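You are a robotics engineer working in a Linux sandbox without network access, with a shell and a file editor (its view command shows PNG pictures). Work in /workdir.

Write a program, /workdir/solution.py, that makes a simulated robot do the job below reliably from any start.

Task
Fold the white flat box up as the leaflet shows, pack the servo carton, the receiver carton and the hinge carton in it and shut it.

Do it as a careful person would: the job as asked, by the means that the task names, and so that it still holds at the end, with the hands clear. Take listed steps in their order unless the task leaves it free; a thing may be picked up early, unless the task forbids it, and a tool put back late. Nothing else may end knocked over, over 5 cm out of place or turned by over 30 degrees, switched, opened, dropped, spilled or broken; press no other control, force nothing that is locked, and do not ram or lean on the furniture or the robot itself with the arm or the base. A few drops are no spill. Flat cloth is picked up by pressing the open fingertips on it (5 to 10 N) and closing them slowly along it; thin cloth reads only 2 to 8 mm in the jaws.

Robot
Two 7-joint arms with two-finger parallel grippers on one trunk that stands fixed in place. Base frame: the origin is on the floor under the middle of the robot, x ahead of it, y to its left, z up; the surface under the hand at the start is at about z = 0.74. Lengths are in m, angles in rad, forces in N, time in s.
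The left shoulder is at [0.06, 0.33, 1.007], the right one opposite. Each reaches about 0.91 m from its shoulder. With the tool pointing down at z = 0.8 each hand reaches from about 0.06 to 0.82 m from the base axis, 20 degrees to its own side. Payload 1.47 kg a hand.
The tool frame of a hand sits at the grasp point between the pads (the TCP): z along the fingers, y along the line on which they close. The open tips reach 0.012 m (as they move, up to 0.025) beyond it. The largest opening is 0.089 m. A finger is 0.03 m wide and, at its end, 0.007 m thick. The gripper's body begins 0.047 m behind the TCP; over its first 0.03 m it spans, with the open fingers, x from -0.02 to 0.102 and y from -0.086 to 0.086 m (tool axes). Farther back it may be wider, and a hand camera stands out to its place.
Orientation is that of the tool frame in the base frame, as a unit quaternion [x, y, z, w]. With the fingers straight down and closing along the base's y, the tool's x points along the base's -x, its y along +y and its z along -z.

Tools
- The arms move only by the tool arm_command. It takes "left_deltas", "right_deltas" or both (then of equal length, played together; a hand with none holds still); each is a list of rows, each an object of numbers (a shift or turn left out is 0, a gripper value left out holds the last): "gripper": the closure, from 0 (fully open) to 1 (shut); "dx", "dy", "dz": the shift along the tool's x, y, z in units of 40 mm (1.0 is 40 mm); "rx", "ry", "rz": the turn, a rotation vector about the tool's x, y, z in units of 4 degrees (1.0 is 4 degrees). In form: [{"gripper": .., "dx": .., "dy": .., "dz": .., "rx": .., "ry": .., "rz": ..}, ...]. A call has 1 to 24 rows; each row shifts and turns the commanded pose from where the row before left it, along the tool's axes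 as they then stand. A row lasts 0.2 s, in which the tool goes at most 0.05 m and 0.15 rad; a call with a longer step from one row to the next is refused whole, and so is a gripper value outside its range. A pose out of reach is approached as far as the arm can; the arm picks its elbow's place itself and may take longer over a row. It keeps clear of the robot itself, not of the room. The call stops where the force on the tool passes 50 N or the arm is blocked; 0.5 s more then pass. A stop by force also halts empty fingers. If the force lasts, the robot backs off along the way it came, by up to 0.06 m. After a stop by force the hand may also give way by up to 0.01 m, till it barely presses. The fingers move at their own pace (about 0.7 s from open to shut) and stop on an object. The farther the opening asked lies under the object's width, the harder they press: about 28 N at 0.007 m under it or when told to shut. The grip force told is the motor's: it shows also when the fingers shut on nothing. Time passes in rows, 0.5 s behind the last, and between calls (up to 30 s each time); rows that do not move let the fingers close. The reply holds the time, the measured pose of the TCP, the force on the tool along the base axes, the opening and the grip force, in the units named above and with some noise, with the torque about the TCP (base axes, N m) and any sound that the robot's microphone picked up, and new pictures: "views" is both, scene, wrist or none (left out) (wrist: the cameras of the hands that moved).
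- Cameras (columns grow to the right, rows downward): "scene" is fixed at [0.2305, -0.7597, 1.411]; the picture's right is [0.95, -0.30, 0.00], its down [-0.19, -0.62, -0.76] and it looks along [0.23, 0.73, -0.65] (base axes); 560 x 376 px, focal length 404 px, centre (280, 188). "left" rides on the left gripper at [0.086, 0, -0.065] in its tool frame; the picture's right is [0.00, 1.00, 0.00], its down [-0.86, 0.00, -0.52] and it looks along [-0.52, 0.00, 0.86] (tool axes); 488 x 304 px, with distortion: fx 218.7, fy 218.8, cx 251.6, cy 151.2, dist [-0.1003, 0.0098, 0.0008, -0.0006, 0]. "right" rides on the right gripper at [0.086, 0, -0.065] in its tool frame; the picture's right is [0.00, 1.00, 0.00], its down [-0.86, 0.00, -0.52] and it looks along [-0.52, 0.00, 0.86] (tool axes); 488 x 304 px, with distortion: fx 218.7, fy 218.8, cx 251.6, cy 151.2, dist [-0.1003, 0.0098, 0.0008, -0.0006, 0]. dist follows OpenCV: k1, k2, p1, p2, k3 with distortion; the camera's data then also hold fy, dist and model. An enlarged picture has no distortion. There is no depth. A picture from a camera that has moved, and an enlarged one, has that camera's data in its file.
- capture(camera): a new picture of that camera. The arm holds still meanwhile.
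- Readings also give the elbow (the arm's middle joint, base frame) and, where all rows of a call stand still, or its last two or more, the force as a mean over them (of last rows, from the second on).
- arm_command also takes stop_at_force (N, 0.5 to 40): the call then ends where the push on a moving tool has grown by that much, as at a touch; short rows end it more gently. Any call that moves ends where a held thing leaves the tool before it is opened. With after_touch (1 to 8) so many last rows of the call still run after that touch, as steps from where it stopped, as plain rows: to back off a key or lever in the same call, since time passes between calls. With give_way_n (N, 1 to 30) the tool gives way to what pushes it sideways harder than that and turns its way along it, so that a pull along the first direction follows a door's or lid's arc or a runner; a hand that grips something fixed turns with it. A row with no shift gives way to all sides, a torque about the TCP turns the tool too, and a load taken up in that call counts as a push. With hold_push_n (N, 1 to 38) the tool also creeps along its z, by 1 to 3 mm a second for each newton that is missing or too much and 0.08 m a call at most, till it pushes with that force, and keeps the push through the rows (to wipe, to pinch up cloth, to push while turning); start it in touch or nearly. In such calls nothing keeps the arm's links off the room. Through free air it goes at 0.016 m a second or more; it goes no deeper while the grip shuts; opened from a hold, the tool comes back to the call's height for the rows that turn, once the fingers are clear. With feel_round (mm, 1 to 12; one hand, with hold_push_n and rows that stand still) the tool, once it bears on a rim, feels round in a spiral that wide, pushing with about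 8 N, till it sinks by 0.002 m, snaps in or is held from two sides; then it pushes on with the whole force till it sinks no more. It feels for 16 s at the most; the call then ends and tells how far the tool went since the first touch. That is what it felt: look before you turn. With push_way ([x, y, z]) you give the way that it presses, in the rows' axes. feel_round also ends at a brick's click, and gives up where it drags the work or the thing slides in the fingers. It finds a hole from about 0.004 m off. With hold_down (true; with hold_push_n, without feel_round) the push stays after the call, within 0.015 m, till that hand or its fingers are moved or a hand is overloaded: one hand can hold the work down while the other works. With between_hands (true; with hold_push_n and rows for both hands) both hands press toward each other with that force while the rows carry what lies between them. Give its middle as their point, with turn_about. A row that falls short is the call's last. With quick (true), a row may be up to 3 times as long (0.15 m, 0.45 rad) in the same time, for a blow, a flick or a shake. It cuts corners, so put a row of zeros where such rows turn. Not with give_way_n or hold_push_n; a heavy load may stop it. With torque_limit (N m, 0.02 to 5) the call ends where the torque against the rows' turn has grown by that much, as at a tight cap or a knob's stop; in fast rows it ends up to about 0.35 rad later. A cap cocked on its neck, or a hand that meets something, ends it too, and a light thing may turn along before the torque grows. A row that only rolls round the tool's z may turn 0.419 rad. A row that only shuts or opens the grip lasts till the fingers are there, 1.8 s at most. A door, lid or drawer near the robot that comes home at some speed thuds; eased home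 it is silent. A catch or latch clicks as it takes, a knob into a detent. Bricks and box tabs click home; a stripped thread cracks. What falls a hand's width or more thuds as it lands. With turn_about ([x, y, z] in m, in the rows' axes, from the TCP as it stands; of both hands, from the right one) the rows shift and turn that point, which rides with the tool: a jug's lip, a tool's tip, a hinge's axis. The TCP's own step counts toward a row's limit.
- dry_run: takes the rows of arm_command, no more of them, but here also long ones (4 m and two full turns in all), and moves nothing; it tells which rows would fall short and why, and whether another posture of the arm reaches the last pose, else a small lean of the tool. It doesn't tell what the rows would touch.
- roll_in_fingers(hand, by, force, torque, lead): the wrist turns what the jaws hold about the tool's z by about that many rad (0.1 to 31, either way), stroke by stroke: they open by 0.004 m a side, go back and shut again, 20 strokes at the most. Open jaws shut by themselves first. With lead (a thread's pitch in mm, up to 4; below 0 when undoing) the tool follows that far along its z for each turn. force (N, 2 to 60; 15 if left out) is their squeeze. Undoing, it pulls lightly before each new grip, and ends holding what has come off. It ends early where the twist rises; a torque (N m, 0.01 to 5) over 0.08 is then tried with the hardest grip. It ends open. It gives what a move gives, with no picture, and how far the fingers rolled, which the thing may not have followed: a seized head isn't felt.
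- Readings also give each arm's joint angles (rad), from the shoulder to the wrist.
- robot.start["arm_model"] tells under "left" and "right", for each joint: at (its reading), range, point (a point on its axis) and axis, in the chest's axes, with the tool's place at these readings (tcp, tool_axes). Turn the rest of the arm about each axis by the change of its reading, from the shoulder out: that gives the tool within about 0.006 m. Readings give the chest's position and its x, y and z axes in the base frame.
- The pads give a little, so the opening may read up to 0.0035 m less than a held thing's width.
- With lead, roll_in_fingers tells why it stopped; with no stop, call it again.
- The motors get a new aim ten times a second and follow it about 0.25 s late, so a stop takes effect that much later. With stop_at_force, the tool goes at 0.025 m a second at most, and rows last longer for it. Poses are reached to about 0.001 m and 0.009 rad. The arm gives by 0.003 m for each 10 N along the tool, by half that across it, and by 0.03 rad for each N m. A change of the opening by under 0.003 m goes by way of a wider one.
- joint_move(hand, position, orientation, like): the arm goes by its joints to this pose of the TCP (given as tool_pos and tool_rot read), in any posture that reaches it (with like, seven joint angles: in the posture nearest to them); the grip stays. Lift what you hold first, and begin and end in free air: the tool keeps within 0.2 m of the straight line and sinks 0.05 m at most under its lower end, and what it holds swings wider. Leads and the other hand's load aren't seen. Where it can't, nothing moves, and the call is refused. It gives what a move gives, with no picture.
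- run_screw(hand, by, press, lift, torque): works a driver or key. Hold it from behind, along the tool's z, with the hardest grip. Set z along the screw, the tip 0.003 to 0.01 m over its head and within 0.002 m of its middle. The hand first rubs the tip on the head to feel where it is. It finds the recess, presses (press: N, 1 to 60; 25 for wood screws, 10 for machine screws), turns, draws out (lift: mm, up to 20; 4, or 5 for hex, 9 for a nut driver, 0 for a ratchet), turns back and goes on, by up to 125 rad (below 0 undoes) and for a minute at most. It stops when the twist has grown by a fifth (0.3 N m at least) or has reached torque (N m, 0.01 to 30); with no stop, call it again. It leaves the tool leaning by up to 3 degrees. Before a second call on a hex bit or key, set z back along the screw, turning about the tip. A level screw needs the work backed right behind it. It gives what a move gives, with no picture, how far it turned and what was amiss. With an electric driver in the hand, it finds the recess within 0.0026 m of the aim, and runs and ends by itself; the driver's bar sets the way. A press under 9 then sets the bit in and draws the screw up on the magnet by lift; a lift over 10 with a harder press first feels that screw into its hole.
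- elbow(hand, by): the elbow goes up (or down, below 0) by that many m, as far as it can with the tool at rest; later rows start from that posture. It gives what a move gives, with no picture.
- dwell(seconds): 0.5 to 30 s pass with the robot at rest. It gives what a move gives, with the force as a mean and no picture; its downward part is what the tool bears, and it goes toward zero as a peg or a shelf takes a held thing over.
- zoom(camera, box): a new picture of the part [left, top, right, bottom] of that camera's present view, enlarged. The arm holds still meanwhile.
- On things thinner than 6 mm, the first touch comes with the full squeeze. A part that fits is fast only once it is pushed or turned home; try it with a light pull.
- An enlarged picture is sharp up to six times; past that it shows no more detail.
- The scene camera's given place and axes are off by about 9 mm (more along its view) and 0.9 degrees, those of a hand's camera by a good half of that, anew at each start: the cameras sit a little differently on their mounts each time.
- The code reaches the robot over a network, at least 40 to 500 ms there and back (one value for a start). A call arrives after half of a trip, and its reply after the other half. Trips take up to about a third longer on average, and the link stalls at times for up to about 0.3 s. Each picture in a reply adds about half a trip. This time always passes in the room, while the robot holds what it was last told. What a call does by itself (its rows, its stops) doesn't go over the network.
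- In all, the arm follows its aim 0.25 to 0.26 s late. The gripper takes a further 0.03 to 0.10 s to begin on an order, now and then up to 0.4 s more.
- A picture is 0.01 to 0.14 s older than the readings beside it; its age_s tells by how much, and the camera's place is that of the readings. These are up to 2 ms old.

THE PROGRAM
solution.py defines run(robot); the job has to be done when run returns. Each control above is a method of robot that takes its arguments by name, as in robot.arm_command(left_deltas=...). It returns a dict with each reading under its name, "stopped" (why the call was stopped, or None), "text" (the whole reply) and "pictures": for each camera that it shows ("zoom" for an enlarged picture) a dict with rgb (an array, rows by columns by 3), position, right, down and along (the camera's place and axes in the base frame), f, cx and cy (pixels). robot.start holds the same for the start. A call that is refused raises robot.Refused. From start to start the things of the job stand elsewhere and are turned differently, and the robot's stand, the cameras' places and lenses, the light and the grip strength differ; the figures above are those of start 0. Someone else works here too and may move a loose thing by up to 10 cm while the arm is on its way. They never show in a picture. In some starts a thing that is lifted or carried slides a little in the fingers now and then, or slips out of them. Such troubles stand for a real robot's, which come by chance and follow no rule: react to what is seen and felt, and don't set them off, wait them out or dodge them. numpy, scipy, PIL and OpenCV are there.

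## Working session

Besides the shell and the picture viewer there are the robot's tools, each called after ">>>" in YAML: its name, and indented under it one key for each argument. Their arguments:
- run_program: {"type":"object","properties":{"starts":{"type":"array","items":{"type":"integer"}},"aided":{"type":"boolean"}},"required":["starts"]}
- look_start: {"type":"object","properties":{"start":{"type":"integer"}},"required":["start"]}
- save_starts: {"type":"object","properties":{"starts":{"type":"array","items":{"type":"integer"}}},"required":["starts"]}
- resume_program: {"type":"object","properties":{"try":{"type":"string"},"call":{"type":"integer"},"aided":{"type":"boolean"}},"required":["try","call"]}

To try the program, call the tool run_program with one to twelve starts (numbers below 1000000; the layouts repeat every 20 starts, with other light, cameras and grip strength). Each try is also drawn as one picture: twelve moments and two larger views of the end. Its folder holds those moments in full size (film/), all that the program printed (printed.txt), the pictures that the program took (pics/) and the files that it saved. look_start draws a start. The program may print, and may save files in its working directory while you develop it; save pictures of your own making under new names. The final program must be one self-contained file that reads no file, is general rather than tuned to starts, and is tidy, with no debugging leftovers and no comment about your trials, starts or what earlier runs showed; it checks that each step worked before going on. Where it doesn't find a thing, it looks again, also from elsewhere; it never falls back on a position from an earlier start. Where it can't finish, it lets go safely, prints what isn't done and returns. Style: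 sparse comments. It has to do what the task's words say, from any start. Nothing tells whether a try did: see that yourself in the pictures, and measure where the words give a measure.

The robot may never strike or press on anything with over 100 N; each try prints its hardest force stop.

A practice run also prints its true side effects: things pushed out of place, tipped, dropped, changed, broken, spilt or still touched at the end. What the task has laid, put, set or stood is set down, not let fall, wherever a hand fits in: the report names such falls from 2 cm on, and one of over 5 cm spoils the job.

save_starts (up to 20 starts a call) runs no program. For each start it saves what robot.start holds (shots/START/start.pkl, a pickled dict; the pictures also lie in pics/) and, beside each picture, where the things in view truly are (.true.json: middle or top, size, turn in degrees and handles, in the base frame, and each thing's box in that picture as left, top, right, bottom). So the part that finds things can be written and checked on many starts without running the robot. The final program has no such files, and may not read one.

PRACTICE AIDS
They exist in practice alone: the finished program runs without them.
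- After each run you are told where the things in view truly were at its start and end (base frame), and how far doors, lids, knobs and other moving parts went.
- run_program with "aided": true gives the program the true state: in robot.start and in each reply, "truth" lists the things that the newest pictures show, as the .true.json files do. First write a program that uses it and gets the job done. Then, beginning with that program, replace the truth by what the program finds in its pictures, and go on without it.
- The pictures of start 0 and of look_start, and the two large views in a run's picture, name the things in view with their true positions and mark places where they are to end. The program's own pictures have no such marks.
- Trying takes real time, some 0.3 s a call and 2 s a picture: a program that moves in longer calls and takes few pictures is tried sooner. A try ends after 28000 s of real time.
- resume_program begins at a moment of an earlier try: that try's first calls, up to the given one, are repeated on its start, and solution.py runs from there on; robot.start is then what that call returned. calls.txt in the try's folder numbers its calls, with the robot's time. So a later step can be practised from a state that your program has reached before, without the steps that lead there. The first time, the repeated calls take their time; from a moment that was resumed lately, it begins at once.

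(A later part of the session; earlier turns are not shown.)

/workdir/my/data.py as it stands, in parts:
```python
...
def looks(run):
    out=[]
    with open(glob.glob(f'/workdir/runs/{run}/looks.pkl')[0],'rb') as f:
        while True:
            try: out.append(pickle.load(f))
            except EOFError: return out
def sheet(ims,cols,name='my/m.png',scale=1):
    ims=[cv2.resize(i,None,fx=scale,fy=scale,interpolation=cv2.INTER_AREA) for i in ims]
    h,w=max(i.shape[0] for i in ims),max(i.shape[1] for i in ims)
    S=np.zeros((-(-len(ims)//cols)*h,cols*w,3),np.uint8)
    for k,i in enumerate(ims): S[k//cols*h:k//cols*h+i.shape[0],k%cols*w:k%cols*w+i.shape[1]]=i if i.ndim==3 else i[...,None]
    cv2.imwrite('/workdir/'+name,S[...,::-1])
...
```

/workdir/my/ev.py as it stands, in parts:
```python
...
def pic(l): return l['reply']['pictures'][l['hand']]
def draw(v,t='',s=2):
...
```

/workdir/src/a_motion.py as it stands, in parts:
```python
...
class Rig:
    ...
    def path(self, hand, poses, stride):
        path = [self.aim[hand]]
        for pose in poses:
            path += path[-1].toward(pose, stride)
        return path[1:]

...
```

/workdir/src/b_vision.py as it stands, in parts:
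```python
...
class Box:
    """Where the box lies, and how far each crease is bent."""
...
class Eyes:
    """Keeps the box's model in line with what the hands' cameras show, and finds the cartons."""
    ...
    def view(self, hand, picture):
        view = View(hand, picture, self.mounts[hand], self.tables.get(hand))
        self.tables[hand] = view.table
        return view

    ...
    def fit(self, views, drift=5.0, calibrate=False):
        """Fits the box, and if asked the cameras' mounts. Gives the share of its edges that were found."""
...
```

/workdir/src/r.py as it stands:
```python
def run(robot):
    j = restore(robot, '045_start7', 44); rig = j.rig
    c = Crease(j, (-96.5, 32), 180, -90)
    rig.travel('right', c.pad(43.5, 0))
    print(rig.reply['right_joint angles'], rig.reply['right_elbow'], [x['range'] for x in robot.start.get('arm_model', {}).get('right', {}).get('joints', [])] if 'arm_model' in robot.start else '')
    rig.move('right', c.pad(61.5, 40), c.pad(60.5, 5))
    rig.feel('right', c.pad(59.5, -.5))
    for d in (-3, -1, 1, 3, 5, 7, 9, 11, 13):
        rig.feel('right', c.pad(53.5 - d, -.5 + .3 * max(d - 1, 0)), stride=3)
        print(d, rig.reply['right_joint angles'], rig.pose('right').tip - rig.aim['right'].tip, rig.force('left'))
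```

```bash
cd /workdir && sed -n 1,330p src/c_job.py
```

```text
class Crease:
    """Poses that put the pad of the outer finger at a place given from a level crease."""

    def __init__(self, job, hinge, out, camera):
        self.job, self.hinge, self.out, self.camera = job, vec(*hinge, 0), out, camera

    def pad(self, r, z, lean=8.0, gap=40.0):
        axes = stance(self.camera, lean, self.out)
        inward = -axes[:, 1] * np.sign(axes[:, 1] @ heading(self.out))
        return self.job.at(self.hinge + r * heading(self.out) + z * Z + inward * gap / 2, axes, gap)

    def arc(self, angle, r, dz=0.0, **hand):
        return self.pad(r * cos(angle) + 1.5 * sin(angle), r * sin(angle) + 1.5 - 1.5 * cos(angle) + dz, **hand)

    def angle(self, pose):
        """How far a panel is folded whose outside the pad touches."""
        out = self.job.box.axes @ heading(self.out)
        tip = pose.tip + pose.axes[:, 1] * np.sign(pose.axes[:, 1] @ out) * pose.gap / 2
        arm = tip - self.job.box.place(self.hinge + 1.5 * Z)
        return (np.degrees(np.arctan2(arm[2], arm @ out) - 1.5 / np.hypot(arm[2], arm @ out)) + 90) % 360 - 90


class Job:
    def __init__(self, robot):
        self.rig = Rig(robot)
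        self.box = Box()
        self.eyes = Eyes(robot, self.box)
        self.troubles = Failed, robot.Refused
        self.table_edge = None
        self.places = [(0, 23), (-46, -25), (46, -25)]
        self.source = None

    # Looking

    def at(self, tip, axes, gap):
        return Pose(self.box.place(vec(*tip)), self.box.axes @ axes, gap)

    def look(self, hand, panel=None):
        view = self.eyes.look(hand)
        if not self.eyes.track(view, panel):
            raise Failed("the box is not where it was")
        return view

    def hover(self, hand, tip, axes, gap, panel=None):
        """Goes above a place on the box and finds the box anew from there."""
        self.rig.travel(hand, self.at(tip, axes, gap))
        return self.look(hand, panel)

    def inspect(self, hand, x, y, camera, panel=None):
        return self.hover(hand, vec(x, y, 130) - 40 * heading(camera), stance(camera), OPEN, panel)

    def overview(self, hand, x, y):
        self.rig.travel(hand, Pose(vec(x, y, TABLE + 300), stance(180), OPEN))
        return self.eyes.look(hand)

    def find_box(self):
        for x, y in ((320, -230), (400, -130), (280, -330)):
            view = self.overview("right", x, y)
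            self.eyes.scan(view)
            if self.eyes.fit([view], 15, calibrate=self.table_edge is None) > 0.5:
                return view
        raise Failed("the box is nowhere to be seen")

    def find_cartons(self, *names):
        found = {}
        for x, y in ((330, 150), (470, 130), (self.box.origin[0] - 90, self.box.origin[1]), (260, 20), (400, 300)):
            view = self.overview("left", x, y)
            for name in set(names) - set(found):
                if carton := self.eyes.find_carton(view, name):
                    found[name] = carton
            if len(found) == len(names):
                return view, list(found.values())
        raise Failed(f"the {' and '.join(set(names) - set(found))} carton is nowhere to be seen")

    def survey(self):
        """Finds the blank and, from several views of it, how the cameras sit on the hands."""
        views = [self.overview("left", 320, 170), self.find_box()]
        self.park("left")
        for hand, side in (("right", -1), ("left", 1)):
            for camera, height, lean in ((-90 * side, 170, 0), (0, 110, 0), (90 * side, 130, 15)):
                tip = self.box.place(vec(0, 60 * side, height)) + 30 * heading(camera)
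                self.rig.travel(hand, Pose(tip, stance(camera, lean, 90 * side), OPEN))
                views.append(self.eyes.look(hand))
            self.park(hand)
        if self.eyes.fit(views, 15, calibrate=True) < 0.7:
            raise Failed("the views of the blank do not agree")
        self.table_edge = self.eyes.table_edge(views)

    # Holding and sliding the box

    def park(self, hand):
        side = 1 if hand == "left" else -1
        self.rig.travel(hand, self.at((0, 250 * side, 200), stance(90 * side), OPEN))

    def hold(self, hand, y, lean, gap, force=27.0, z=3.0):
        """Pins the box to the table with the fingertips, the wrist leaning to its own side."""
        side = 90 if hand == "left" else -90
        tip, axes = vec(0, y, z + 15 * sin(lean)), stance(side, lean, side)
        self.hover(hand, tip, axes, gap)
        self.rig.move(hand, self.at(tip + 8 * Z, axes, gap))
        self.rig.press(hand, self.at(tip, axes, gap), force)

    def free_place(self, x, ys, room):
        """Of these places for the box, the last one before it comes too near a carton."""
        box, (_, cartons) = self.box, self.find_cartons(*CARTONS)
        rim = box.local(box.in_room(box.state, box.owner, box.rim))
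        for y in ys:
            if min(carton.distance(rim + vec(x, y + 5, 0)) for carton in cartons) < room:
                break
        return vec(x, y, TABLE)

    def square_up(self):
        """Slides the blank, caught between two fingertips in opposite notches, square to the robot."""
        def pegs(loose, z):
            return {"left": self.at((-99.3 - 10 * loose, 153.3 + 10 * loose, z), stance(90), 0),
                    "right": self.at(vec(114 + 16 * loose, -144.2 - 7 * loose, z) + 15 * tilted[:, 0], tilted, 0)}

        rig, box, tilted = self.rig, self.box, stance(0, 25, 180)
        goal = self.free_place(max(400, self.table_edge + 170), np.arange(-330, box.origin[1] + 20, 5), 32)
        for _ in range(5):
            if np.linalg.norm(goal - box.origin) < 8 and abs(box.yaw) < 3:
                return
            for hand in HANDS:
                rig.travel(hand, pegs(1, 0)[hand])
            for hand in HANDS:
                self.look(hand)
            rig.together(pegs(1, 8))
            rig.together(pegs(1, 0), stride=4, still=3)
            if all(rig.pose(hand).tip[2] < rig.aim[hand].tip[2] + 2 for hand in HANDS):
                way, middle = [pegs(0, 0)], vec(0, -69, 0)
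                start, yaw = box.place(middle), box.yaw
                for k in steps(0, 1, 0.1):
                    box.yaw = (1 - k) * yaw
                    box.origin = start + k * (goal + middle - start) - box.axes @ middle
                    way.append(pegs(0, 0))
                rig.together(*way, stride=4, still=3)
                rig.together(pegs(0.4, 0), stride=5)
            rig.together(pegs(0.4, 110))
            self.look("left")
        raise Failed("the blank would not slide into place")

    def pinch(self, hand, pose):
        """Comes along the tool onto a panel and shuts the fingers on it."""
        rig = self.rig
        rig.move(hand, pose.moved(-45 * pose.axes[:, 2]).with_gap(40), pose.with_gap(40))
        rig.move(hand, pose.with_gap(pose.gap + 10), still=2)
        rig.move(hand, pose, still=2)
        if rig.pose(hand).gap < 1.2:
            raise Failed("the fingers missed the panel")

    def shift(self):
        """Slides the box by its finished front wall, so that the lid lies in reach of both hands."""
        rig, box = self.rig, self.box
        self.park("right")
        goal = self.free_place(max(400, self.table_edge + 170), box.origin[1] + np.arange(0, 100, 5), 60)
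        grip = (0, 78.4, 30), stance(0), 5.0
        self.hover("left", *grip[:2], 40)
        self.pinch("left", self.at(*grip))
        box.origin, box.yaw = goal, 0.0
        rig.feel("left", self.at(*grip), stride=12)
        rig.feel("left", self.at(*grip).with_gap(30))
        self.inspect("left", 40, 0, 0)

    # Folding

    def fold_until(self, panel, least, angle, overbend, viewpoint):
        """Overbends a panel until, having sprung back, it stays folded far enough."""
        box = self.box
        if box.slack[panel] > 5:
            self.inspect(*viewpoint, panel)
        for _ in range(3):
            short = least - box.bend[panel]
            if short <= 0:
                return
            overbend(angle + (min(3 + 1.5 * short, 8) if short < 12 else 0))
            self.inspect(*viewpoint, panel)
        if box.bend[panel] < least - 8:
            raise Failed(f"a panel stays at {box.bend[panel]:.0f} degrees")

    def catch_edge(self, hand, crease, length, preload):
        """Lifts a flat panel by pushing a pad against its cut edge. True if it came along."""
        rig = self.rig
        out = self.box.axes @ heading(crease.out)
        near = np.linalg.norm((crease.pad(length, 0).tip - SHOULDER[hand])[:2]) < 245
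        gap = 70.0 if near else 40.0
        rig.move(hand, crease.pad(length + 8, 40, gap=gap), crease.pad(length + 7, 5, gap=gap))
        if not preload:
            return True
        for low in (-0.5, -1.5, -2.5):
            if rig.feel(hand, crease.pad(length + 6, low, gap=gap))[2] > 1.5:
                break
        else:
            low = 0.3
        # A push away from the shoulder bends the arm down, one toward it up.
        slope = 0.1 - 0.25 * out @ outward(hand, rig.aim[hand].tip)
        way, depth = [crease.pad(length - 1, low, gap=gap)], 13.0
        for _ in range(4):
            push = rig.feel(hand, *way, crease.pad(length - depth, low + slope * depth, gap=gap), stride=3)
            load, way = push @ out - 0.6 * max(push[2], 0), []
            if push @ out < 3:
                return False
            if load > preload - 1.5 and push[2] < 5:
                break
            low += 1.0 * (push[2] > 5)
            depth += np.clip(1.2 * (preload - load), 0, 4)
        arcs = [crease.arc(a, length - depth + (depth - 13) * max(a - 30, 0) / 30, low + slope * depth, gap=gap)
                for a in (2, 5, *steps(5, 60, 5))]
        caught = rig.feel(hand, *arcs) @ out > 2.5
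        rig.move(hand, crease.arc(35, length + 4, gap=gap), crease.pad(length + 6, 8, gap=gap), stride=8)
        return caught

    def get_under(self, hand, panel, crease, length):
        """Leaves the outer finger beside the panel's raised edge."""
        for preload in (11.5, 13.5, 15.0):
            self.rig.travel(hand, crease.pad(length - 10, 0))
            self.look(hand, panel)
            if self.catch_edge(hand, crease, length, preload if self.box.bend[panel] < 14 else 0):
                self.box.expect(panel, max(self.box.bend[panel], 20))
                self.look(hand)
                return
            self.box.expect(panel, 3)
        raise Failed("a panel's edge would not lift")

    def raise_panel(self, hand, panel, catch, fold, length, angle, wait=3.0):
        """Lifts a panel at one place along its crease and overbends it at another."""
        rig, r = self.rig, length - 11
        start = self.box.bend[panel] - 28
        if start > 20:
            rig.travel(hand, fold.arc(start, r))
            rig.move(hand, fold.arc(start, r))
        else:
            self.get_under(hand, panel, catch, length)
            rig.move(hand, catch.pad(length, 3, gap=rig.aim[hand].gap),
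                     *[catch.arc(a, r - 2) for a in steps(0, 75, 8)], stride=6)
            start = 75
            if fold is not catch:
                rig.move(hand, catch.arc(40, r), catch.pad(length - 4, 15), fold.pad(length - 4, 15), stride=15)
                start = 30
        self.box.expect(panel, 0.6 * angle)
        asked = angle + 4
        push = rig.feel(hand, *[fold.arc(a, r) for a in steps(start, asked, 8)], stride=8)
        for _ in range(4):
            missing = angle - fold.angle(rig.pose(hand))
            if missing < 1.5 or np.linalg.norm(push) > 24:
                break
            asked += min(10, 1.3 * missing)
            push = rig.feel(hand, fold.arc(asked, r))
        if wait:
            rig.wait(wait)
        rig.move(hand, *[fold.arc(a, r) for a in steps(asked, 0.6 * angle - 25, 12)], stride=12)

    def fold_side(self, sx):
        def overbend(angle):
            self.raise_panel("right", ("side", sx), catch, fold, 53.5, angle)
            # The flat front and back walls have bent the ears outward.
            for sy in (-1, 1):
                self.box.expect(("ear", sx, sy), -33)

        catch, fold = (Crease(self, (96.5 * sx, y), 90 - 90 * sx, -90) for y in (32, -35))
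        if self.box.bend["ear", sx, -1] < 20:
            self.fold_until(("side", sx), 85, 149, overbend, ("right", 96 * sx, -120, -90))

    def fold_ear(self, hand, sx, sy):
        """Sweeps the ear in with the shut fingers, low down, where the soft side wall is stiffest."""
        def peg(a):
            axes = stance(0, 22 * sin(max(a, 0)), 90 * sy)
            along, out = vec(-sx * sin(a), sy * cos(a), 0), vec(sx * cos(a), sy * sin(a), 0)
            girth = (np.array([(15, 6), (8, 12.5)]) @ np.abs(out @ axes[:, :2])).max()
            return self.at(vec(97 * sx, 78.3 * sy, 10) + 42 * along + (1.5 + girth) * out, axes, 0)

        def overbend(angle):
            start = self.at((148 * sx, 108 * sy, 10), stance(0), 0)
            rig.travel(hand, start)
            rig.move(hand, start)
            self.box.expect(ear, 88)
            rig.feel(hand, *[peg(a) for a in steps(-30, angle, 10)], stride=10)
            rig.wait(3)
            rig.move(hand, *[peg(a) for a in steps(angle, 60, 15)], stride=15)

        rig, ear = self.rig, ("ear", sx, sy)
        self.fold_until(ear, 82 - 3 * sy, 153, overbend, (hand, 0, 130 * sy, 90 * sy))

    def fold_sides(self):
        if self.box.bend["side", -1] < 10:
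            self.square_up()
        self.park("right")
        self.hold("left", 45, 22, 50)
        for sx in (-1, 1):
            self.fold_side(sx)
        for sx in (1, -1):
            self.fold_ear("right", sx, -1)

    def roll_front(self):
        """Lifts the front wall by its inner wall, sweeps it upright and squeezes the two together."""
        def grip(a, lean, gap=0.0):
            axes = stance(0, lean, 90)
            return self.at(vec(0, 81.7 + 59.7 * cos(a), 1.5 + 59.7 * sin(a)) - 25 * axes[:, 2], axes, gap)

        rig, box, hand = self.rig, self.box, "left"
        if box.bend["front"] < 18:
            self.hover(hand, (0, 165, 0), stance(0, 20, 90), 40)
            self.pinch(hand, grip(box.bend["front"], 20))
            box.expect("front", 28)
            box.expect("inner", 60)
            rig.feel(hand, *[grip(a, 20 - a / 2) for a in steps(0, 60, 6)], stride=8)
            rig.feel(hand, *[grip(a, -5) for a in steps(60, 30, 10)], grip(30, -5, OPEN), stride=10)
        else:
            rig.travel(hand, grip(30, -5, OPEN))
            rig.move(hand, grip(30, -5, OPEN))
        self.look(hand, "front")
        if box.bend["front"] < 18:
            raise Failed("the front wall did not come up")
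        wall = Crease(self, (20, 81.7), 90, 0)
        rig.feel(hand, wall.pad(75, 14, 35, OPEN),
                 *[wall.arc(a, 49, lean=32 + a / 5, gap=OPEN) for a in steps(12, 87, 8)], stride=10)
        rig.feel(hand, wall.arc(87, 49, lean=50, gap=44))
        rig.feel(hand, wall.arc(87, 49, lean=0, gap=44))
        for a in (30, 45, 60):
            rig.feel(hand, wall.pad(3.5, 61 - 42 * sin(a), 0, 5.5 + 42 * cos(a)))
        rig.feel(hand, wall.pad(2.5, 18, 0, 22))
        rig.feel(hand, wall.pad(2, 18, 0, 14))
        for panel, bend in (("front", 90), ("top", 60), ("inner", 120)):
            box.expect(panel, bend)

    def press_top(self):
        rig, axes = self.rig, stance(-90, 15, 0)
        way = [self.at(tip, axes, 0) for tip in ((90, -24, 110), (78, 76, 88), (68, 76, 68))]
        rig.rise("right")
```

```bash
cd /workdir && sed -n 330,640p src/c_job.py
```

```text
        rig.rise("right")
        rig.move("right", *way)
        rig.press("right", self.at((68, 76, 58), axes, 0), 27)
        rig.move("right", rig.pose("right").with_gap(0), *way[::-1])

    def nudge_side(self, sx):
        """Pushes a side upright, so that its ear no longer props up the top of the front wall."""
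        def pad(x):
            return self.at((sx * (x - 20), -45, 35), stance(-90, 25, -90), 40)

        rig = self.rig
        rig.travel("right", pad(112))
        rig.move("right", pad(112))
        for x in (99, 97.5, 96):
            if sx * rig.feel("right", pad(x))[0] > 4 or rig.clicks:
                break
        rig.move("right", pad(108))

    def latch_front(self):
        """With the double wall loosely between the fingers, the tilted palm presses its top down."""
        rig, hand, tilted = self.rig, "left", stance(0, 45, 180)
        rig.feel(hand, self.at((20, 78.6, 18), stance(0), 0))
        rig.feel(hand, self.at((20, 78.6, 18), stance(0), 20))
        rig.feel(hand, self.at((-10, 78.6, 30), tilted, 20), stride=8)
        rig.feel(hand, self.at((-10, 78.6, 28), tilted, 8.5))
        rig.press(hand, self.at((-10, 78.6, 18), tilted, 8.5), 25)
        self.press_top()
        if not rig.clicks:
            for sx in (-1, 1):
                self.nudge_side(sx)
            self.press_top()
        rig.feel(hand, rig.pose(hand).with_gap(8.5), stride=8)
        rig.feel(hand, self.at((-10, 78.6, 22), tilted, 40))
        rig.rise(hand, 160)

    def fold_front(self):
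        rig, box = self.rig, self.box
        self.park("left")
        self.hold("right", -24, 28, 70)
        if box.bend["front"] < 10:
            for sx in (1, -1):
                self.fold_ear("left", sx, 1)
            crease = Crease(self, (0, 138), 90, 0)
            self.fold_until("inner", 55, 121, partial(self.raise_panel, "left", "inner", crease, crease, 53),
                            ("left", 60, 170, 0))
        if box.bend["top"] < 30 or box.bend["front"] < 75:
            rig.clicks = 0
            self.roll_front()
        else:
            astride = self.at((20, 70, 18), stance(0), 60)
            rig.travel("left", astride)
            rig.move("left", astride, stride=10)
        self.latch_front()
        if not rig.clicks:
            raise Failed("the front wall's tabs did not click home")
        tray = ["front", "top", "inner", ("side", -1), ("side", 1), ("ear", -1, 1), ("ear", 1, 1)]
        for panel in tray:
            box.expect(panel, 90, 4)
        self.inspect("left", 0, 130, 90)
        if box.bend["front"] < 82:
            raise Failed("the front wall did not stay up")
        for panel in tray:
            box.expect(panel, 90, 0)

    def fold_lid_edges(self):
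        self.rig.travel("right", self.at((-60, -330, 150), stance(-90), 40))
        self.hold("left", -190, 28, 50)
        for sx in (-1, 1):
            catch, fold = (Crease(self, (92.6 * sx, y), 90 - 90 * sx, -90) for y in (-202, -250))
            self.fold_until(("wing", sx), 91, 159, partial(self.raise_panel, "right", ("wing", sx), catch, fold, 45),
                            ("right", 92 * sx, -330, -90))
        # The flap is left springy, so that it holds the lid shut.
        crease = Crease(self, (0, -287.4), -90, 0)
        self.fold_until("flap", 40, 100, partial(self.raise_panel, "right", "flap", crease, crease, 44, wait=0),
                        ("right", 60, -310, 0))

    def on_lid(self, wall, slope, d, lean, gap, off=0.0):
        """The front fingertip on the outside of the lid, d from its crease. A shut lid has slope 0."""
        hinge = vec(0, -81.7 - 52.8 * cos(wall), 1.5 + 52.8 * sin(wall))
        along, out = vec(0, cos(slope), sin(slope)), vec(0, -sin(slope), cos(slope))
        finger = hinge + d * along + (off + 1.5 + 2.5 * abs(sin(slope - lean))) * out
        return self.at(finger - (gap / 2 + 2.5) * vec(0, cos(lean), sin(lean)), stance(0, lean, -90), gap)

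    def behind_lid(self, a, gap=0.0, d=130.0):
        return self.on_lid(min(a, 90), 180 - a, d, max(50, 81 - 0.35 * a), gap)

    def way_behind_lid(self):
        return self.at((0, -325, 160), stance(0, 45, -90), 0), self.behind_lid(18, d=180), self.behind_lid(18)

    def raise_back(self):
        """Lifts the back wall and the lid by the flap, then pushes them upright from behind."""
        def grip(a, gap=0.0, s=22.0):
            axes = stance(0, 33 - 0.7 * a, -90)
            return self.at(vec(0, -81.7 - 207 * cos(a), 1.5 + 207 * sin(a)) - s * axes[:, 2], axes, gap)

        rig, box, hand = self.rig, self.box, "right"
        self.hold("left", -10, 15, 70, 20)
        if box.bend["back"] < 16:
            self.hover(hand, (0, -330, 0), stance(0, 33, -90), 40)
            start = box.bend["back"]
            self.pinch(hand, grip(start))
            box.expect("back", 22)
            rig.feel(hand, *[grip(a) for a in steps(start, 64, 4)], stride=15)
            rig.wait(2)
            rig.feel(hand, *[grip(a) for a in steps(64, 34, 6)], grip(34, 50), stride=25)
            rig.move(hand, grip(34, 50, 80))
            self.look(hand, "back")
            if box.bend["back"] < 16:
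                raise Failed("the back wall did not come up")
        else:
            rig.travel(hand, self.way_behind_lid()[0], 280)
        rig.move(hand, *self.way_behind_lid())
        box.expect("back", 40)
        rig.feel(hand, *[self.behind_lid(a) for a in steps(18, 102, 6)], stride=20)
        rig.wait(3)
        rig.move(hand, *[self.behind_lid(a) for a in steps(102, 26, 10)], *self.way_behind_lid()[::-1], stride=30)
        self.inspect("left", 40, -30, 0, "back")
        if box.bend["back"] < 28:
            raise Failed("the back wall's crease did not take")

    # Packing

    def grasps(self, view, carton):
        """The ways to take a carton from above: how crowded each is, its camera heading and its width."""
        foot = carton.centre - carton.size[2] / 2 * Z
        clutter = (view.saturation > 0.3).astype("f4")
        cv2.fillConvexPoly(clutter, cv2.convexHull(view.project(carton.corners()).round().astype("i4")), 0)
        for quarter in range(4):
            camera, width = (carton.yaw + 90 * quarter + 180) % 360 - 180, carton.size[1 - quarter % 2]
            fingers, knuckles = (foot + lattice((-16, 0, 16), np.outer((-1, 1), width / 2 + beside).flat) @ turn(Z, camera).T
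                                 for beside in (np.arange(10, 23, 4), np.arange(0, 41, 10)))
            wall = 4 - np.min(self.box.room(knuckles) * np.sign(self.box.room(foot)))
            crowding = max(wall, 0) / 10 + 4 * np.nan_to_num(view.sample(clutter, view.project(fingers[None]))).mean()
            if -135 < camera < 125:
                yield crowding + 0.5 * (quarter % 2) + abs(camera) / 500, camera, width

    def approach(self, name, view, carton):
        """Brings the open fingers just above the carton, following it if it is not as it seemed."""
        rig = self.rig
        for _ in range(3):
            _, camera, width = min(self.grasps(view, carton))
            grasp, planned, seen = Pose(carton.centre, stance(camera), width + 20), carton, False
            rig.travel("left", grasp)
            for height in (110, carton.size[2] + 25):
                rig.move("left", grasp.at_height(height))
                view = self.eyes.look("left")
                if now := self.eyes.find_carton(view, name):
                    carton, twist = now, (now.yaw - planned.yaw + 90) % 180 - 90
                    seen = now.size == planned.size and np.linalg.norm(now.centre - planned.centre) < 15 and abs(twist) < 15
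                    if not seen:
                        break
                    grasp = Pose(now.centre, stance(camera + twist), grasp.gap)
            if seen:
                rig.move("left", grasp.at_height(carton.size[2] + 15), stride=10)
                return grasp.moved((5.5 - carton.size[2] / 2) * Z), width
        raise Failed(f"the {name} carton is not where it was")

    def pick(self, name, grasp, width):
        rig = self.rig
        rig.grope("left", grasp)
        if rig.pose("left").tip[2] > grasp.tip[2] + 5:
            raise Failed(f"the fingers did not get down beside the {name} carton")
        rig.move("left", grasp.with_gap(width - 8), still=4)
        rig.laden, self.source = True, rig.aim["left"].at_height(80)
        self.carry(name, self.source)

    def carry(self, name, pose):
        self.rig.move("left", pose, stride=20)
        if abs(self.rig.pose("left").gap - pose.gap - 8) > 5:
            raise Failed(f"the {name} carton is not in the fingers")

    def set_down(self):
        rig = self.rig
        rig.move("left", rig.aim["left"].at_height(35), stride=15)
        rig.grope("left", rig.aim["left"].at_height(4))
        rig.laden = False
        now = rig.pose("left")
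        rig.move("left", now.with_gap(now.gap + 10), still=4)
        rig.move("left", rig.aim["left"].at_height(110))

    def is_packed(self, view, name):
        """Whether the carton lies in the box, clear of where the wings and the flap come down."""
        carton = self.eyes.find_carton(view, name)
        return bool(carton) and carton.size[2] < 45 and self.box.room(carton.corners()).min() > 12

    def pack(self, name):
        view, (carton,) = self.find_cartons(name)
        if self.is_packed(view, name) and min(self.grasps(view, carton))[0] > 1.2:
            return
        grasp, width = self.approach(name, view, carton)
        place = x, y = self.places[0 if width < 45 else -1]
        if width >= 45:
            x, y = 53 * np.sign(x), -2
        self.pick(name, grasp, width)
        self.carry(name, self.at((x, y, 80), stance(0), width - 8))
        self.look("left")
        self.carry(name, self.at((x, y, 80), stance(0), width - 8))
        self.set_down()
        if not any(self.is_packed(self.inspect("left", *where), name) for where in ((50, 0, 0), (0, 40, 90))):
            raise Failed(f"the {name} carton does not lie well in the box")
        self.places.remove(place)

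    # Shutting

    def on_flap(self, slope, pitch, r):
        """A corner of the shut fingertips on the outside of the flap, which points down by pitch."""
        hinge = vec(0, -81.7 + 152.9 * cos(slope), 54.3 + 152.9 * sin(slope))
        corner = hinge + r * vec(0, cos(pitch), -sin(pitch)) + 1.5 * vec(0, sin(pitch), cos(pitch))
        axes = stance(90, 25, 90)
        return self.at(corner + 15 * axes[:, 0], axes, 0)

    def shut(self):
        """The right hand brings the lid down, its rear finger keeping the back wall up; the left tucks the flap in."""
        def lid(slope):
            lean = np.interp(slope, (0, 33, 42, 54), (8, 41, 38, 50))
            return self.on_lid(90, slope, np.interp(slope, (42, 85), (82, 130)), lean, OPEN)

        def lower(start, end, stride):
            if np.linalg.norm(rig.feel("right", *map(lid, steps(start, end, 3)), stride=stride)) > 12:
                rig.move("right", *map(lid, steps(end, 90, 5)), *upright[::-1], stride=15)
                raise Failed("the lid jams")

        rig, box = self.rig, self.box
        self.hold("left", 83.2, 28, 0, 20, z=48.8)
        rig.travel("right", self.way_behind_lid()[0], 280)
        rig.move("right", *self.way_behind_lid())
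        upright = [self.behind_lid(a, OPEN * (a - 30) / 60) for a in steps(24, 90, 6)]
        rig.feel("right", *upright, stride=20)
        for start, end in ((90, 60), (60, 42), (42, 37), (37, 33)):
            lower(start, end, 15)
        rig.feel("left", rig.pose("left"), self.at((0, 92, 62), stance(90, 28, 90), 0),
                 self.at((0, 150, 90), stance(90, 25, 90), 0), stride=12)
        lower(33, 23, 10)
        rig.feel("left", self.at((0, 150, 125), stance(90, 25, 90), 0), self.on_flap(23, -15, 27), stride=20)
        rig.feel("left", *[self.on_flap(23, pitch, 27) for pitch in steps(0, 110, 10)])
        slopes = [*steps(23, 12, 1.4), 12, 12, 12]
        rig.play({"right": [lid(slope) for slope in slopes],
                  "left": [self.on_flap(slope, 110, min(27, 7 + slope)) for slope in slopes]})
        rig.feel("left", rig.aim["left"].moved(box.axes @ vec(0, 25, 8)))
        rig.move("left", self.at((0, 150, 100), stance(90, 25, 90), 0))
        lower(12, 2, 4)
        for panel in box.panels:
            box.expect(panel, 90, 8 * (panel in ("back", "lid")))
        on_top = self.at((0, 55, 59), stance(90, 10, 90), 0)
        rig.move("left", on_top.at_height(90))
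        rig.feel("left", on_top)
        rig.wait(4)
        rig.feel("right", self.on_lid(90, 2, 76, 12, OPEN, 20))
        self.park("right")

    def check_shut(self):
        rig, box = self.rig, self.box
        for _ in range(3):
            self.inspect("left", 0, 130, 90)
            self.inspect("left", 100, 0, 0, "lid")
            if box.bend["back"] + box.bend["lid"] > 176:
                return self.park("left")
            self.hold("left", 55, 10, 0, 8, z=60)
            rig.wait(4)
        raise Failed("the lid does not stay down")

    # The whole job

    def let_go(self):
        rig = self.rig
        if rig.laden and rig.reply["left_gripper_force"] > 5:
            with suppress(*self.troubles):
                rig.move("left", self.source)
                self.set_down()
        rig.laden = False
        for hand in sorted(HANDS, key=lambda hand: rig.force(hand)[2]):
            with suppress(*self.troubles):
                rig.withdraw(hand)

    def attempt(self, step):
        for _ in range(3):
            try:
                return step()
            except self.troubles as trouble:
                print(f"Trying again: {trouble}.")
            self.let_go()
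            self.find_box()
        step()

    def stages(self):
        return [("finding the box", self.survey),
                ("folding up the sides", self.fold_sides),
                ("folding up the front wall", self.fold_front),
                ("bringing the lid within reach", self.shift),
                ("folding the wings and the flap", self.fold_lid_edges),
                ("folding up the back wall", self.raise_back),
                *[(f"packing the {name} carton", partial(self.pack, name)) for name in CARTONS],
                ("shutting the lid", self.shut),
                ("making sure that the lid stays shut", self.check_shut)]


def run(robot):
    job = Job(robot)
    stages = job.stages()
    try:
        while stages:
            job.attempt(stages[0][1])
            stages.pop(0)
    except job.troubles as trouble:
        job.let_go()
        print(f"Giving up: {trouble}. Not done: {', '.join(name for name, _ in stages)}.")
    else:
        print("The box is folded, packed and shut.")
```

```bash
cd /workdir && cat src/z_debug.py; cat my/data.py; cat my/ev.py; cat my/catch.py; nproc; free -g
```

```text
# ---------------- debugging only
import builtins, time, pickle
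np.set_printoptions(suppress=True, precision=1, linewidth=200)
_log = open('log.txt', 'w')
def print(*a, **k):
    builtins.print(*a, **k, file=_log); _log.flush()
def truth(rep):
    return {t['name'].replace('white flat box ', '').replace('white flat ', ''): t for t in rep.get('truth', [])}
def ang(rep):
    T = truth(rep)
    return ' '.join(f"{''.join(w[0] for w in n.split())}={t['now']:.0f}" for n, t in sorted(T.items()) if 'now' in t and abs(t['now']) > 0.6) + (f" box {T['box']['centre']} {(T['box']['yaw'])%360-180} tilt {T['box']['tilt']}" if 'box' in T else '')
STRICT = False
class Spy:
    def __init__(s, robot):
        s.r = robot; s.start = robot.start; s.Refused = robot.Refused; s.n = 0; s.last = robot.start
    def __getattr__(s, name):
        f = getattr(s.r, name)
        def call(**k):
            try: rep = f(**k)
            except s.Refused as e:
                print('   REFUSED', name, str(e)[:200]); raise
            s.n += 1; s.last = rep
            ex = [l[:190] for l in rep['text'].split('\n') if 'click' in l or 'sound' in l or not l.startswith(('left_', 'right_', 'chest', 'time_s', 'left joints', 'right joints', 'stops so far')) and 'as much as was asked' not in l]
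            if ex and name in ('arm_command', 'joint_move', 'dwell'): 
                print('   NOTE', s.n, ex)
                if STRICT and any('limit' in l or 'out of reach' in l for l in ex): raise Failed(ex[0][:80])
            return rep
        return call
def zoom_at(robot, cam, pic, P, half):
    d = np.array(P) / 1000 - pic['position']; z = d @ pic['along']
    u = pic['cx'] + pic['f'] * (d @ pic['right']) / z; v = pic['cy'] + pic['f'] * (d @ pic['down']) / z
    w = pic['f'] * half / 1000 / z; H, W = (376, 560) if cam == 'scene' else (304, 488); h = w * H / W
    return robot.zoom(camera=cam, box=[int(max(0, u - w)), int(max(0, v - h)), int(min(W, u + w)), int(min(H, v + h))])

import sys
JOB = []
_seen = {}
def note(hand=None, tag=''):
    if not JOB: return
    j = JOB[0]; rig = j.rig; B = j.box.axes
    f = sys._getframe(1)
    while f.f_back and not (isinstance(f.f_locals.get('self'), Job) or f.f_code.co_name == 'run'): f = f.f_back
    s = f'[{rig.robot.n}] {f.f_code.co_name}:{f.f_lineno - f.f_code.co_firstlineno} {tag}'
    if hand:
        p = rig.pose(hand); fmt = lambda v: '(' + ','.join(f'{x:.1f}' for x in v) + ')'
        s += f" {hand[0]} {fmt(B.T @ (p.tip - j.box.origin))} g{p.gap:.0f} F{fmt(B.T @ rig.force(hand))}"
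    T = truth(rig.robot.last)
    now = {''.join(w[0] for w in n.split()): f"{t['now']:.0f}".replace('-0', '0') for n, t in sorted(T.items()) if 'now' in t}
    if 'box' in T: b = T['box']; now['box'] = f"{b['centre'][0]*1000:.0f},{b['centre'][1]*1000:.0f},{b['yaw']%360-180:.0f}"; now['tilt'] = f"{b['tilt']:.0f}"
    s += ' ' + ' '.join(f'{k}={v}' for k, v in now.items() if _seen.get(k, '0') != v); _seen.update(now)
    print(s)
_feel = Rig.feel
def _feel2(self, hand, *a, **k):
    F = _feel(self, hand, *a, **k); note(hand); return F
Rig.feel = _feel2
_jump = Rig.jump
def _jump2(self, hand, *a, **k):
    _jump(self, hand, *a, **k); note(None, 'jump ' + hand[0])
Rig.jump = _jump2
ABB={'fw':'front','wt':'top','iw':'inner','bw':'back','l':'lid','lf':'flap','ls':('side',1),'rs':('side',-1),'llw':('wing',1),'rlw':('wing',-1),'lfe':('ear',1,1),'lbe':('ear',1,-1),'rfe':('ear',-1,1),'rbe':('ear',-1,-1)}
def _tags():
    f = sys._getframe(2); tags = []
    while f and f.f_code.co_name not in ('run', 'attempt'): tags.append(f.f_code.co_name); f = f.f_back
    return '/'.join(t for t in tags[::-1] if t not in ('look', 'hover', 'fold_until', 'overbend', 'step2', 'track', 'raise_panel') and t[0] != '_')
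_init = Job.__init__
def _init2(self, robot):
    _init(self, Spy(robot)); JOB.append(self)
Job.__init__ = _init2
_N = [0]
_look = Eyes.look
def _look2(self, hand):
    v = _look(self, hand); note(None, 'look %d' % _N[0]); _N[0] += 1
    with open('looks.pkl', 'ab') as o:
        pickle.dump(dict(tag=_tags(), call=self.robot.n, hand=hand, reply=self.robot.last, seen=dict(_seen), prior=self.box.state, slack=dict(self.box.slack),
                         mounts={h: m.copy() for h, m in self.mounts.items()}, tables=dict(self.tables), edge=JOB[0].table_edge, places=list(JOB[0].places)), o)
    return v
Eyes.look = _look2
_fit = Eyes.fit
def _fit2(self, views, *a, **k):
    q = _fit(self, views, *a, **k); b = self.box; T = truth(self.robot.last)
    e = ' err ' + str(b.state[:3] - (T['box']['centre'][0] * 1000, T['box']['centre'][1] * 1000, T['box']['yaw'] % 360 - 180)) if 'box' in T else ''
    print(f'   FIT {_tags()} q{q:.2f} {b.state[:3]}{e}', ' '.join(f'{a}~{b.bend[p]:.0f}' + (f'({b.bend[p] - float(_seen[a]):+.0f})' if a in _seen else '') for a, p in ABB.items() if b.slack[p] > 1 and self.doubt[p] < 3))
    return q
Eyes.fit = _fit2
_fc = Eyes.find_carton
def _fc2(self, view, name):
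    c = _fc(self, view, name); t = truth(self.robot.last).get(name + ' carton')
    print('   CARTON', name, c and (c.centre, round(c.yaw), c.size), t and (t['centre'], t['yaw'], t['tilt']))
    return c
Eyes.find_carton = _fc2
_att = Job.attempt
def _att2(self, step):
    def step2():
        try: return step()
        except self.troubles as e:
            import traceback; print(traceback.format_exc(limit=-4)); builtins.print('TROUBLE', self.rig.robot.n, str(e)[:150]); self.rig.robot.capture(camera='scene'); raise
    _att(self, step2); note(None, 'STAGE DONE')
Job.attempt = _att2
_run = run
def run(robot):
    try: _run(robot)
    finally: builtins.print(_seen, 'calls', JOB[0].rig.robot.n, open('log.txt').read().splitlines()[-1][:200])
def restore(robot, run, call):
    j = Job(robot); L = []
    with open(f'/workdir/runs/{run}/looks.pkl', 'rb') as f, suppress(EOFError):
        while True: L.append(pickle.load(f))
    l = next((l for l in L if l['call'] > call), L[-1])
    j.box.state = l['prior']; j.box.slack = l['slack']; j.eyes.mounts = l['mounts']; j.eyes.tables = l['tables']; j.table_edge = l['edge']; j.places = l['places']
    return j
import pickle,glob,numpy as np,cv2
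def looks(run):
    out=[]
    with open(glob.glob(f'/workdir/runs/{run}/looks.pkl')[0],'rb') as f:
        while True:
            try: out.append(pickle.load(f))
            except EOFError: return out
def sheet(ims,cols,name='my/m.png',scale=1):
    ims=[cv2.resize(i,None,fx=scale,fy=scale,interpolation=cv2.INTER_AREA) for i in ims]
    h,w=max(i.shape[0] for i in ims),max(i.shape[1] for i in ims)
    S=np.zeros((-(-len(ims)//cols)*h,cols*w,3),np.uint8)
    for k,i in enumerate(ims): S[k//cols*h:k//cols*h+i.shape[0],k%cols*w:k%cols*w+i.shape[1]]=i if i.ndim==3 else i[...,None]
    cv2.imwrite('/workdir/'+name,S[...,::-1])
def label(im,t):
    im=np.ascontiguousarray(im).copy(); cv2.putText(im,t,(3,16),0,.55,(255,255,0),1,cv2.LINE_AA); return im
import sys,time; sys.path.insert(0,'/workdir/my')
from data import *
exec(open('/workdir/src/a_motion.py').read()+open('/workdir/src/b_vision.py').read())
np.set_printoptions(suppress=True,precision=1,linewidth=200)
ABB={'fw':'front','wt':'top','iw':'inner','bw':'back','l':'lid','lf':'flap','ls':('side',1),'rs':('side',-1),'llw':('wing',1),'rlw':('wing',-1),'lfe':('ear',1,1),'lbe':('ear',1,-1),'rfe':('ear',-1,1),'rbe':('ear',-1,-1)}
def pic(l): return l['reply']['pictures'][l['hand']]
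def draw(v,t='',s=2):
    im=cv2.resize(v.picture['rgb'],None,fx=s,fy=s,interpolation=cv2.INTER_CUBIC)
    px,n,off,clear,ridge=v.debug[:5]
    for p,nn,o,c,r in zip(px,n,off,clear,ridge):
        if not(0<p[0]<488 and 0<p[1]<304): continue
        q=tuple(np.round((p+.5)*s-.5).astype(int).tolist())
        col=((0,255,255) if r else (0,255,0)) if abs(o)<2 else (255,0,0) if c or np.isfinite(o) else (0,0,255)
        cv2.circle(im,q,1,col,-1)
    return label(im,t)
def calibrated(L,n=8):
    box=Box(); e=Eyes(None,box); V=[e.view(l['hand'],pic(l)) for l in L[:n]]
    box.origin=vec(430,-150,TABLE); t=time.time(); e.scan(V[1]); s0=box.state[:3]-L[0]['box']; t1=time.time()
    q1=e.fit(V[1:2],15); s1=box.state[:3]-L[0]['box']
    q=e.fit(V,15,True)
    print('scan',s0,'fit',s1,round(q1,2),'cal',box.state[:3]-L[0]['box'],round(q,2),{h:m.round(2) for h,m in e.mounts.items()},round(t1-t,1),round(time.time()-t1,1))
    return box,e,V
if __name__=='__main__':
    for run in sys.argv[1:]:
        box,e,V=calibrated(looks(run))
    sheet([draw(v) for v in V[:6]],2)
import re,sys,glob
for d in sys.argv[1:]:
    cur=[]; box=''
    for l in open(d+'/log.txt'):
        m=re.search(r'catch_edge:(\d+)  (.) \(([^)]*)\) g(\d+) F\(([^)]*)\)(.*)',l)
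        if m:
            p=list(map(float,m[3].split(','))); F=list(map(float,m[5].split(',')))
            if not cur: ax=0 if abs(p[0])>50 else 1; sg=1 if p[ax]>0 else -1; p0=p; cur=[f"{d[5:]} {'XY'[ax]}{'+' if sg>0 else '-'}{'w' if ax==0 and p[1]<-100 else ' '} @{box} g{m[4]}"]
            cur.append(f"{(p0[ax]-p[ax])*sg:.0f},{p[2]:.1f}:{F[ax]*sg:.0f},{F[2]:.0f}")
        elif cur and 'look' in l: print(' | '.join(cur)); cur=[]
        b=re.search(r'box=(-?\d+,-?\d+)',l)
        if b: box=b[1]
2
               total        used        free      shared  buff/cache   available
Mem:               3           0           3           0           0           3
Swap:              0           0           0
```

```bash
cd /workdir && : > src/r.py && ls runs | tail -12 && grep -n "check_shut" runs/045_start10/log.txt | head -30 && grep -n "check_shut" runs/045_start5/log.txt runs/045_start7/log.txt runs/045_start8/log.txt runs/044_start1/log.txt | grep FIT
cat > /tmp/a.py <<'E'
import sys; sys.path.insert(0,'/workdir/my')
from ev import *
ims=[]
for run in ['045_start10','045_start5','044_start1']:
    L=[l for l in looks(run) if 'check_shut' in l['tag']][:2]
    for l in L:
        box=Box(); e=Eyes(None,box); box.state=l['prior']; box.slack=l['slack']; e.mounts=l['mounts']; e.tables=l['tables']
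        v=e.view(l['hand'],pic(l)); q=e.fit([v]); 
        ims.append(draw(v,f"{run} q{q:.2f} b{box.bend['back']:.0f} l{box.bend['lid']:.0f} d{e.doubt['lid']:.1f}",s=2))
sheet(ims,2,scale=.8)
E
python3 /tmp/a.py
```

```text
041_start0
041_start12
041_start6
041_start9
042_start4
044_start1
044_start2
045_start10
045_start5
045_start7
045_start8
046_start7
303:   FIT check_shut/inspect q0.92 [420.6  46.9   0.6] err [ 0.6 -2.1 -0.4] bw~90(+2)
306:   FIT check_shut/inspect q0.95 [419.2  50.1   0.8] err [-0.8  1.1 -0.2] bw~86(-2)
307:   FIT check_shut/inspect q0.68 [419.2  50.1   0.8] err [-0.8  1.1 -0.2] bw~86(-2)
308:   FIT check_shut/inspect q0.90 [419.2  50.1   0.8] err [-0.8  1.1 -0.2] bw~86(-2) l~33(-59)
309:   FIT check_shut/inspect q0.91 [419.2  50.1   0.8] err [-0.8  1.1 -0.2] bw~86(-2)
310:   FIT check_shut/inspect q0.78 [419.2  50.2   0.8] err [-0.8  1.2 -0.2] bw~86(-2) l~63(-29)
311:   FIT check_shut/inspect q0.95 [419.2  50.1   0.8] err [-0.8  1.1 -0.2] bw~86(-2) l~82(-10)
312:   FIT check_shut/inspect q0.91 [419.2  50.1   0.8] err [-0.8  1.1 -0.2] bw~86(-2) l~106(+14)
313:   FIT check_shut/inspect q0.88 [419.2  50.1   0.8] err [-0.8  1.1 -0.2] bw~86(-2) l~112(+20)
316:   FIT check_shut/hold q0.94 [419.4  47.4   0.8] err [-0.6 -1.6 -0.2] bw~89(+1) l~87(-5)
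323:   FIT check_shut/inspect q0.99 [417.5  47.2   1.2] err [-0.5 -0.8  0.2] bw~90(+2) l~87(-8)
326:   FIT check_shut/inspect q0.97 [416.9  50.    1.2] err [-1.1  2.   0.2] bw~86(-2)
327:   FIT check_shut/inspect q0.70 [417.   50.    1.2] err [-1.   2.   0.2] bw~87(-1)
328:   FIT check_shut/inspect q0.92 [416.9  49.9   1.2] err [-1.1  1.9  0.2] bw~86(-2) l~33(-62)
329:   FIT check_shut/inspect q0.94 [416.9  50.    1.2] err [-1.1  2.   0.2] bw~86(-2)
330:   FIT check_shut/inspect q0.97 [416.9  49.9   1.2] err [-1.1  1.9  0.2] bw~86(-2) l~82(-13)
331:   FIT check_shut/inspect q0.97 [416.9  50.    1.2] err [-1.1  2.   0.2] bw~86(-2) l~82(-13)
332:   FIT check_shut/inspect q0.93 [416.9  50.    1.2] err [-1.1  2.   0.2] bw~86(-2)
333:   FIT check_shut/inspect q0.87 [417.   50.    1.2] err [-1.   2.   0.2] bw~86(-2) l~119(+24)
336:   FIT check_shut/hold q0.96 [417.8  47.5   1.2] err [-0.2 -0.5  0.2] bw~90(+2) l~87(-8)
343:   FIT check_shut/inspect q0.99 [416.5  47.7   1.5] err [ 0.5 -1.3  0.5] bw~90(+2) l~87(-8)
346:   FIT check_shut/inspect q0.95 [415.7  49.4   1.4] err [-0.3  0.4  0.4] bw~87(-1)
347:   FIT check_shut/inspect q0.72 [415.7  49.3   1.4] err [-0.3  0.3  0.4] bw~88(+0)
348:   FIT check_shut/inspect q0.90 [415.7  49.2   1.4] err [-0.3  0.2  0.4] bw~88(-0) l~32(-63)
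349:   FIT check_shut/inspect q0.89 [415.7  49.4   1.4] err [-0.3  0.4  0.4] bw~87(-1)
350:   FIT check_shut/inspect q0.80 [415.7  49.4   1.4] err [-0.3  0.4  0.4] bw~87(-1) l~62(-33)
351:   FIT check_shut/inspect q0.93 [415.7  49.4   1.3] err [-0.3  0.4  0.3] bw~87(-1) l~82(-13)
352:   FIT check_shut/inspect q0.94 [415.7  49.4   1.4] err [-0.3  0.4  0.4] bw~87(-1)
353:   FIT check_shut/inspect q0.84 [415.7  49.4   1.3] err [-0.3  0.4  0.3] bw~87(-1) l~119(+24)
356:   FIT check_shut/hold q0.98 [416.2  48.    1.5] err [ 0.2 -1.   0.5] bw~90(+2) l~87(-8)
runs/045_start5/log.txt:296:   FIT check_shut/inspect q0.97 [420.6 -69.3   0.7] err [ 0.6 -1.3 -0.3] bw~89(+1)
runs/045_start5/log.txt:299:   FIT check_shut/inspect q0.99 [419.3 -69.4   0.6] err [-0.7 -1.4 -0.4] bw~88(-0) l~91(-1)
runs/045_start7/log.txt:468:   FIT check_shut/inspect q0.98 [ 419.5 -116.1    0.1] err [ 0.5 -1.1  0.1] bw~89(+1)
runs/045_start7/log.txt:471:   FIT check_shut/inspect q0.98 [ 418.8 -115.4   -0. ] err [-0.2 -0.4 -0. ] bw~88(-0) l~91(-1)
runs/045_start8/log.txt:293:   FIT check_shut/inspect q0.98 [403.1 -31.    0.5] err [ 0.1 -1.  -0.5] bw~89(+1)
runs/045_start8/log.txt:296:   FIT check_shut/inspect q0.97 [401.9 -30.3   0.4] err [-1.1 -0.3 -0.6] bw~88(-0) l~91(-2)
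runs/044_start1/log.txt:309:   FIT step2/check_shut/inspect/track q0.98 [400.3 -16.7   1.3] err [ 0.3 -0.7  0.3] bw~88(+0)
runs/044_start1/log.txt:312:   FIT step2/check_shut/inspect/track q0.96 [399.8 -15.7   1.3] err [-0.2  0.3  0.3] bw~87(-1) l~91(-2)
```

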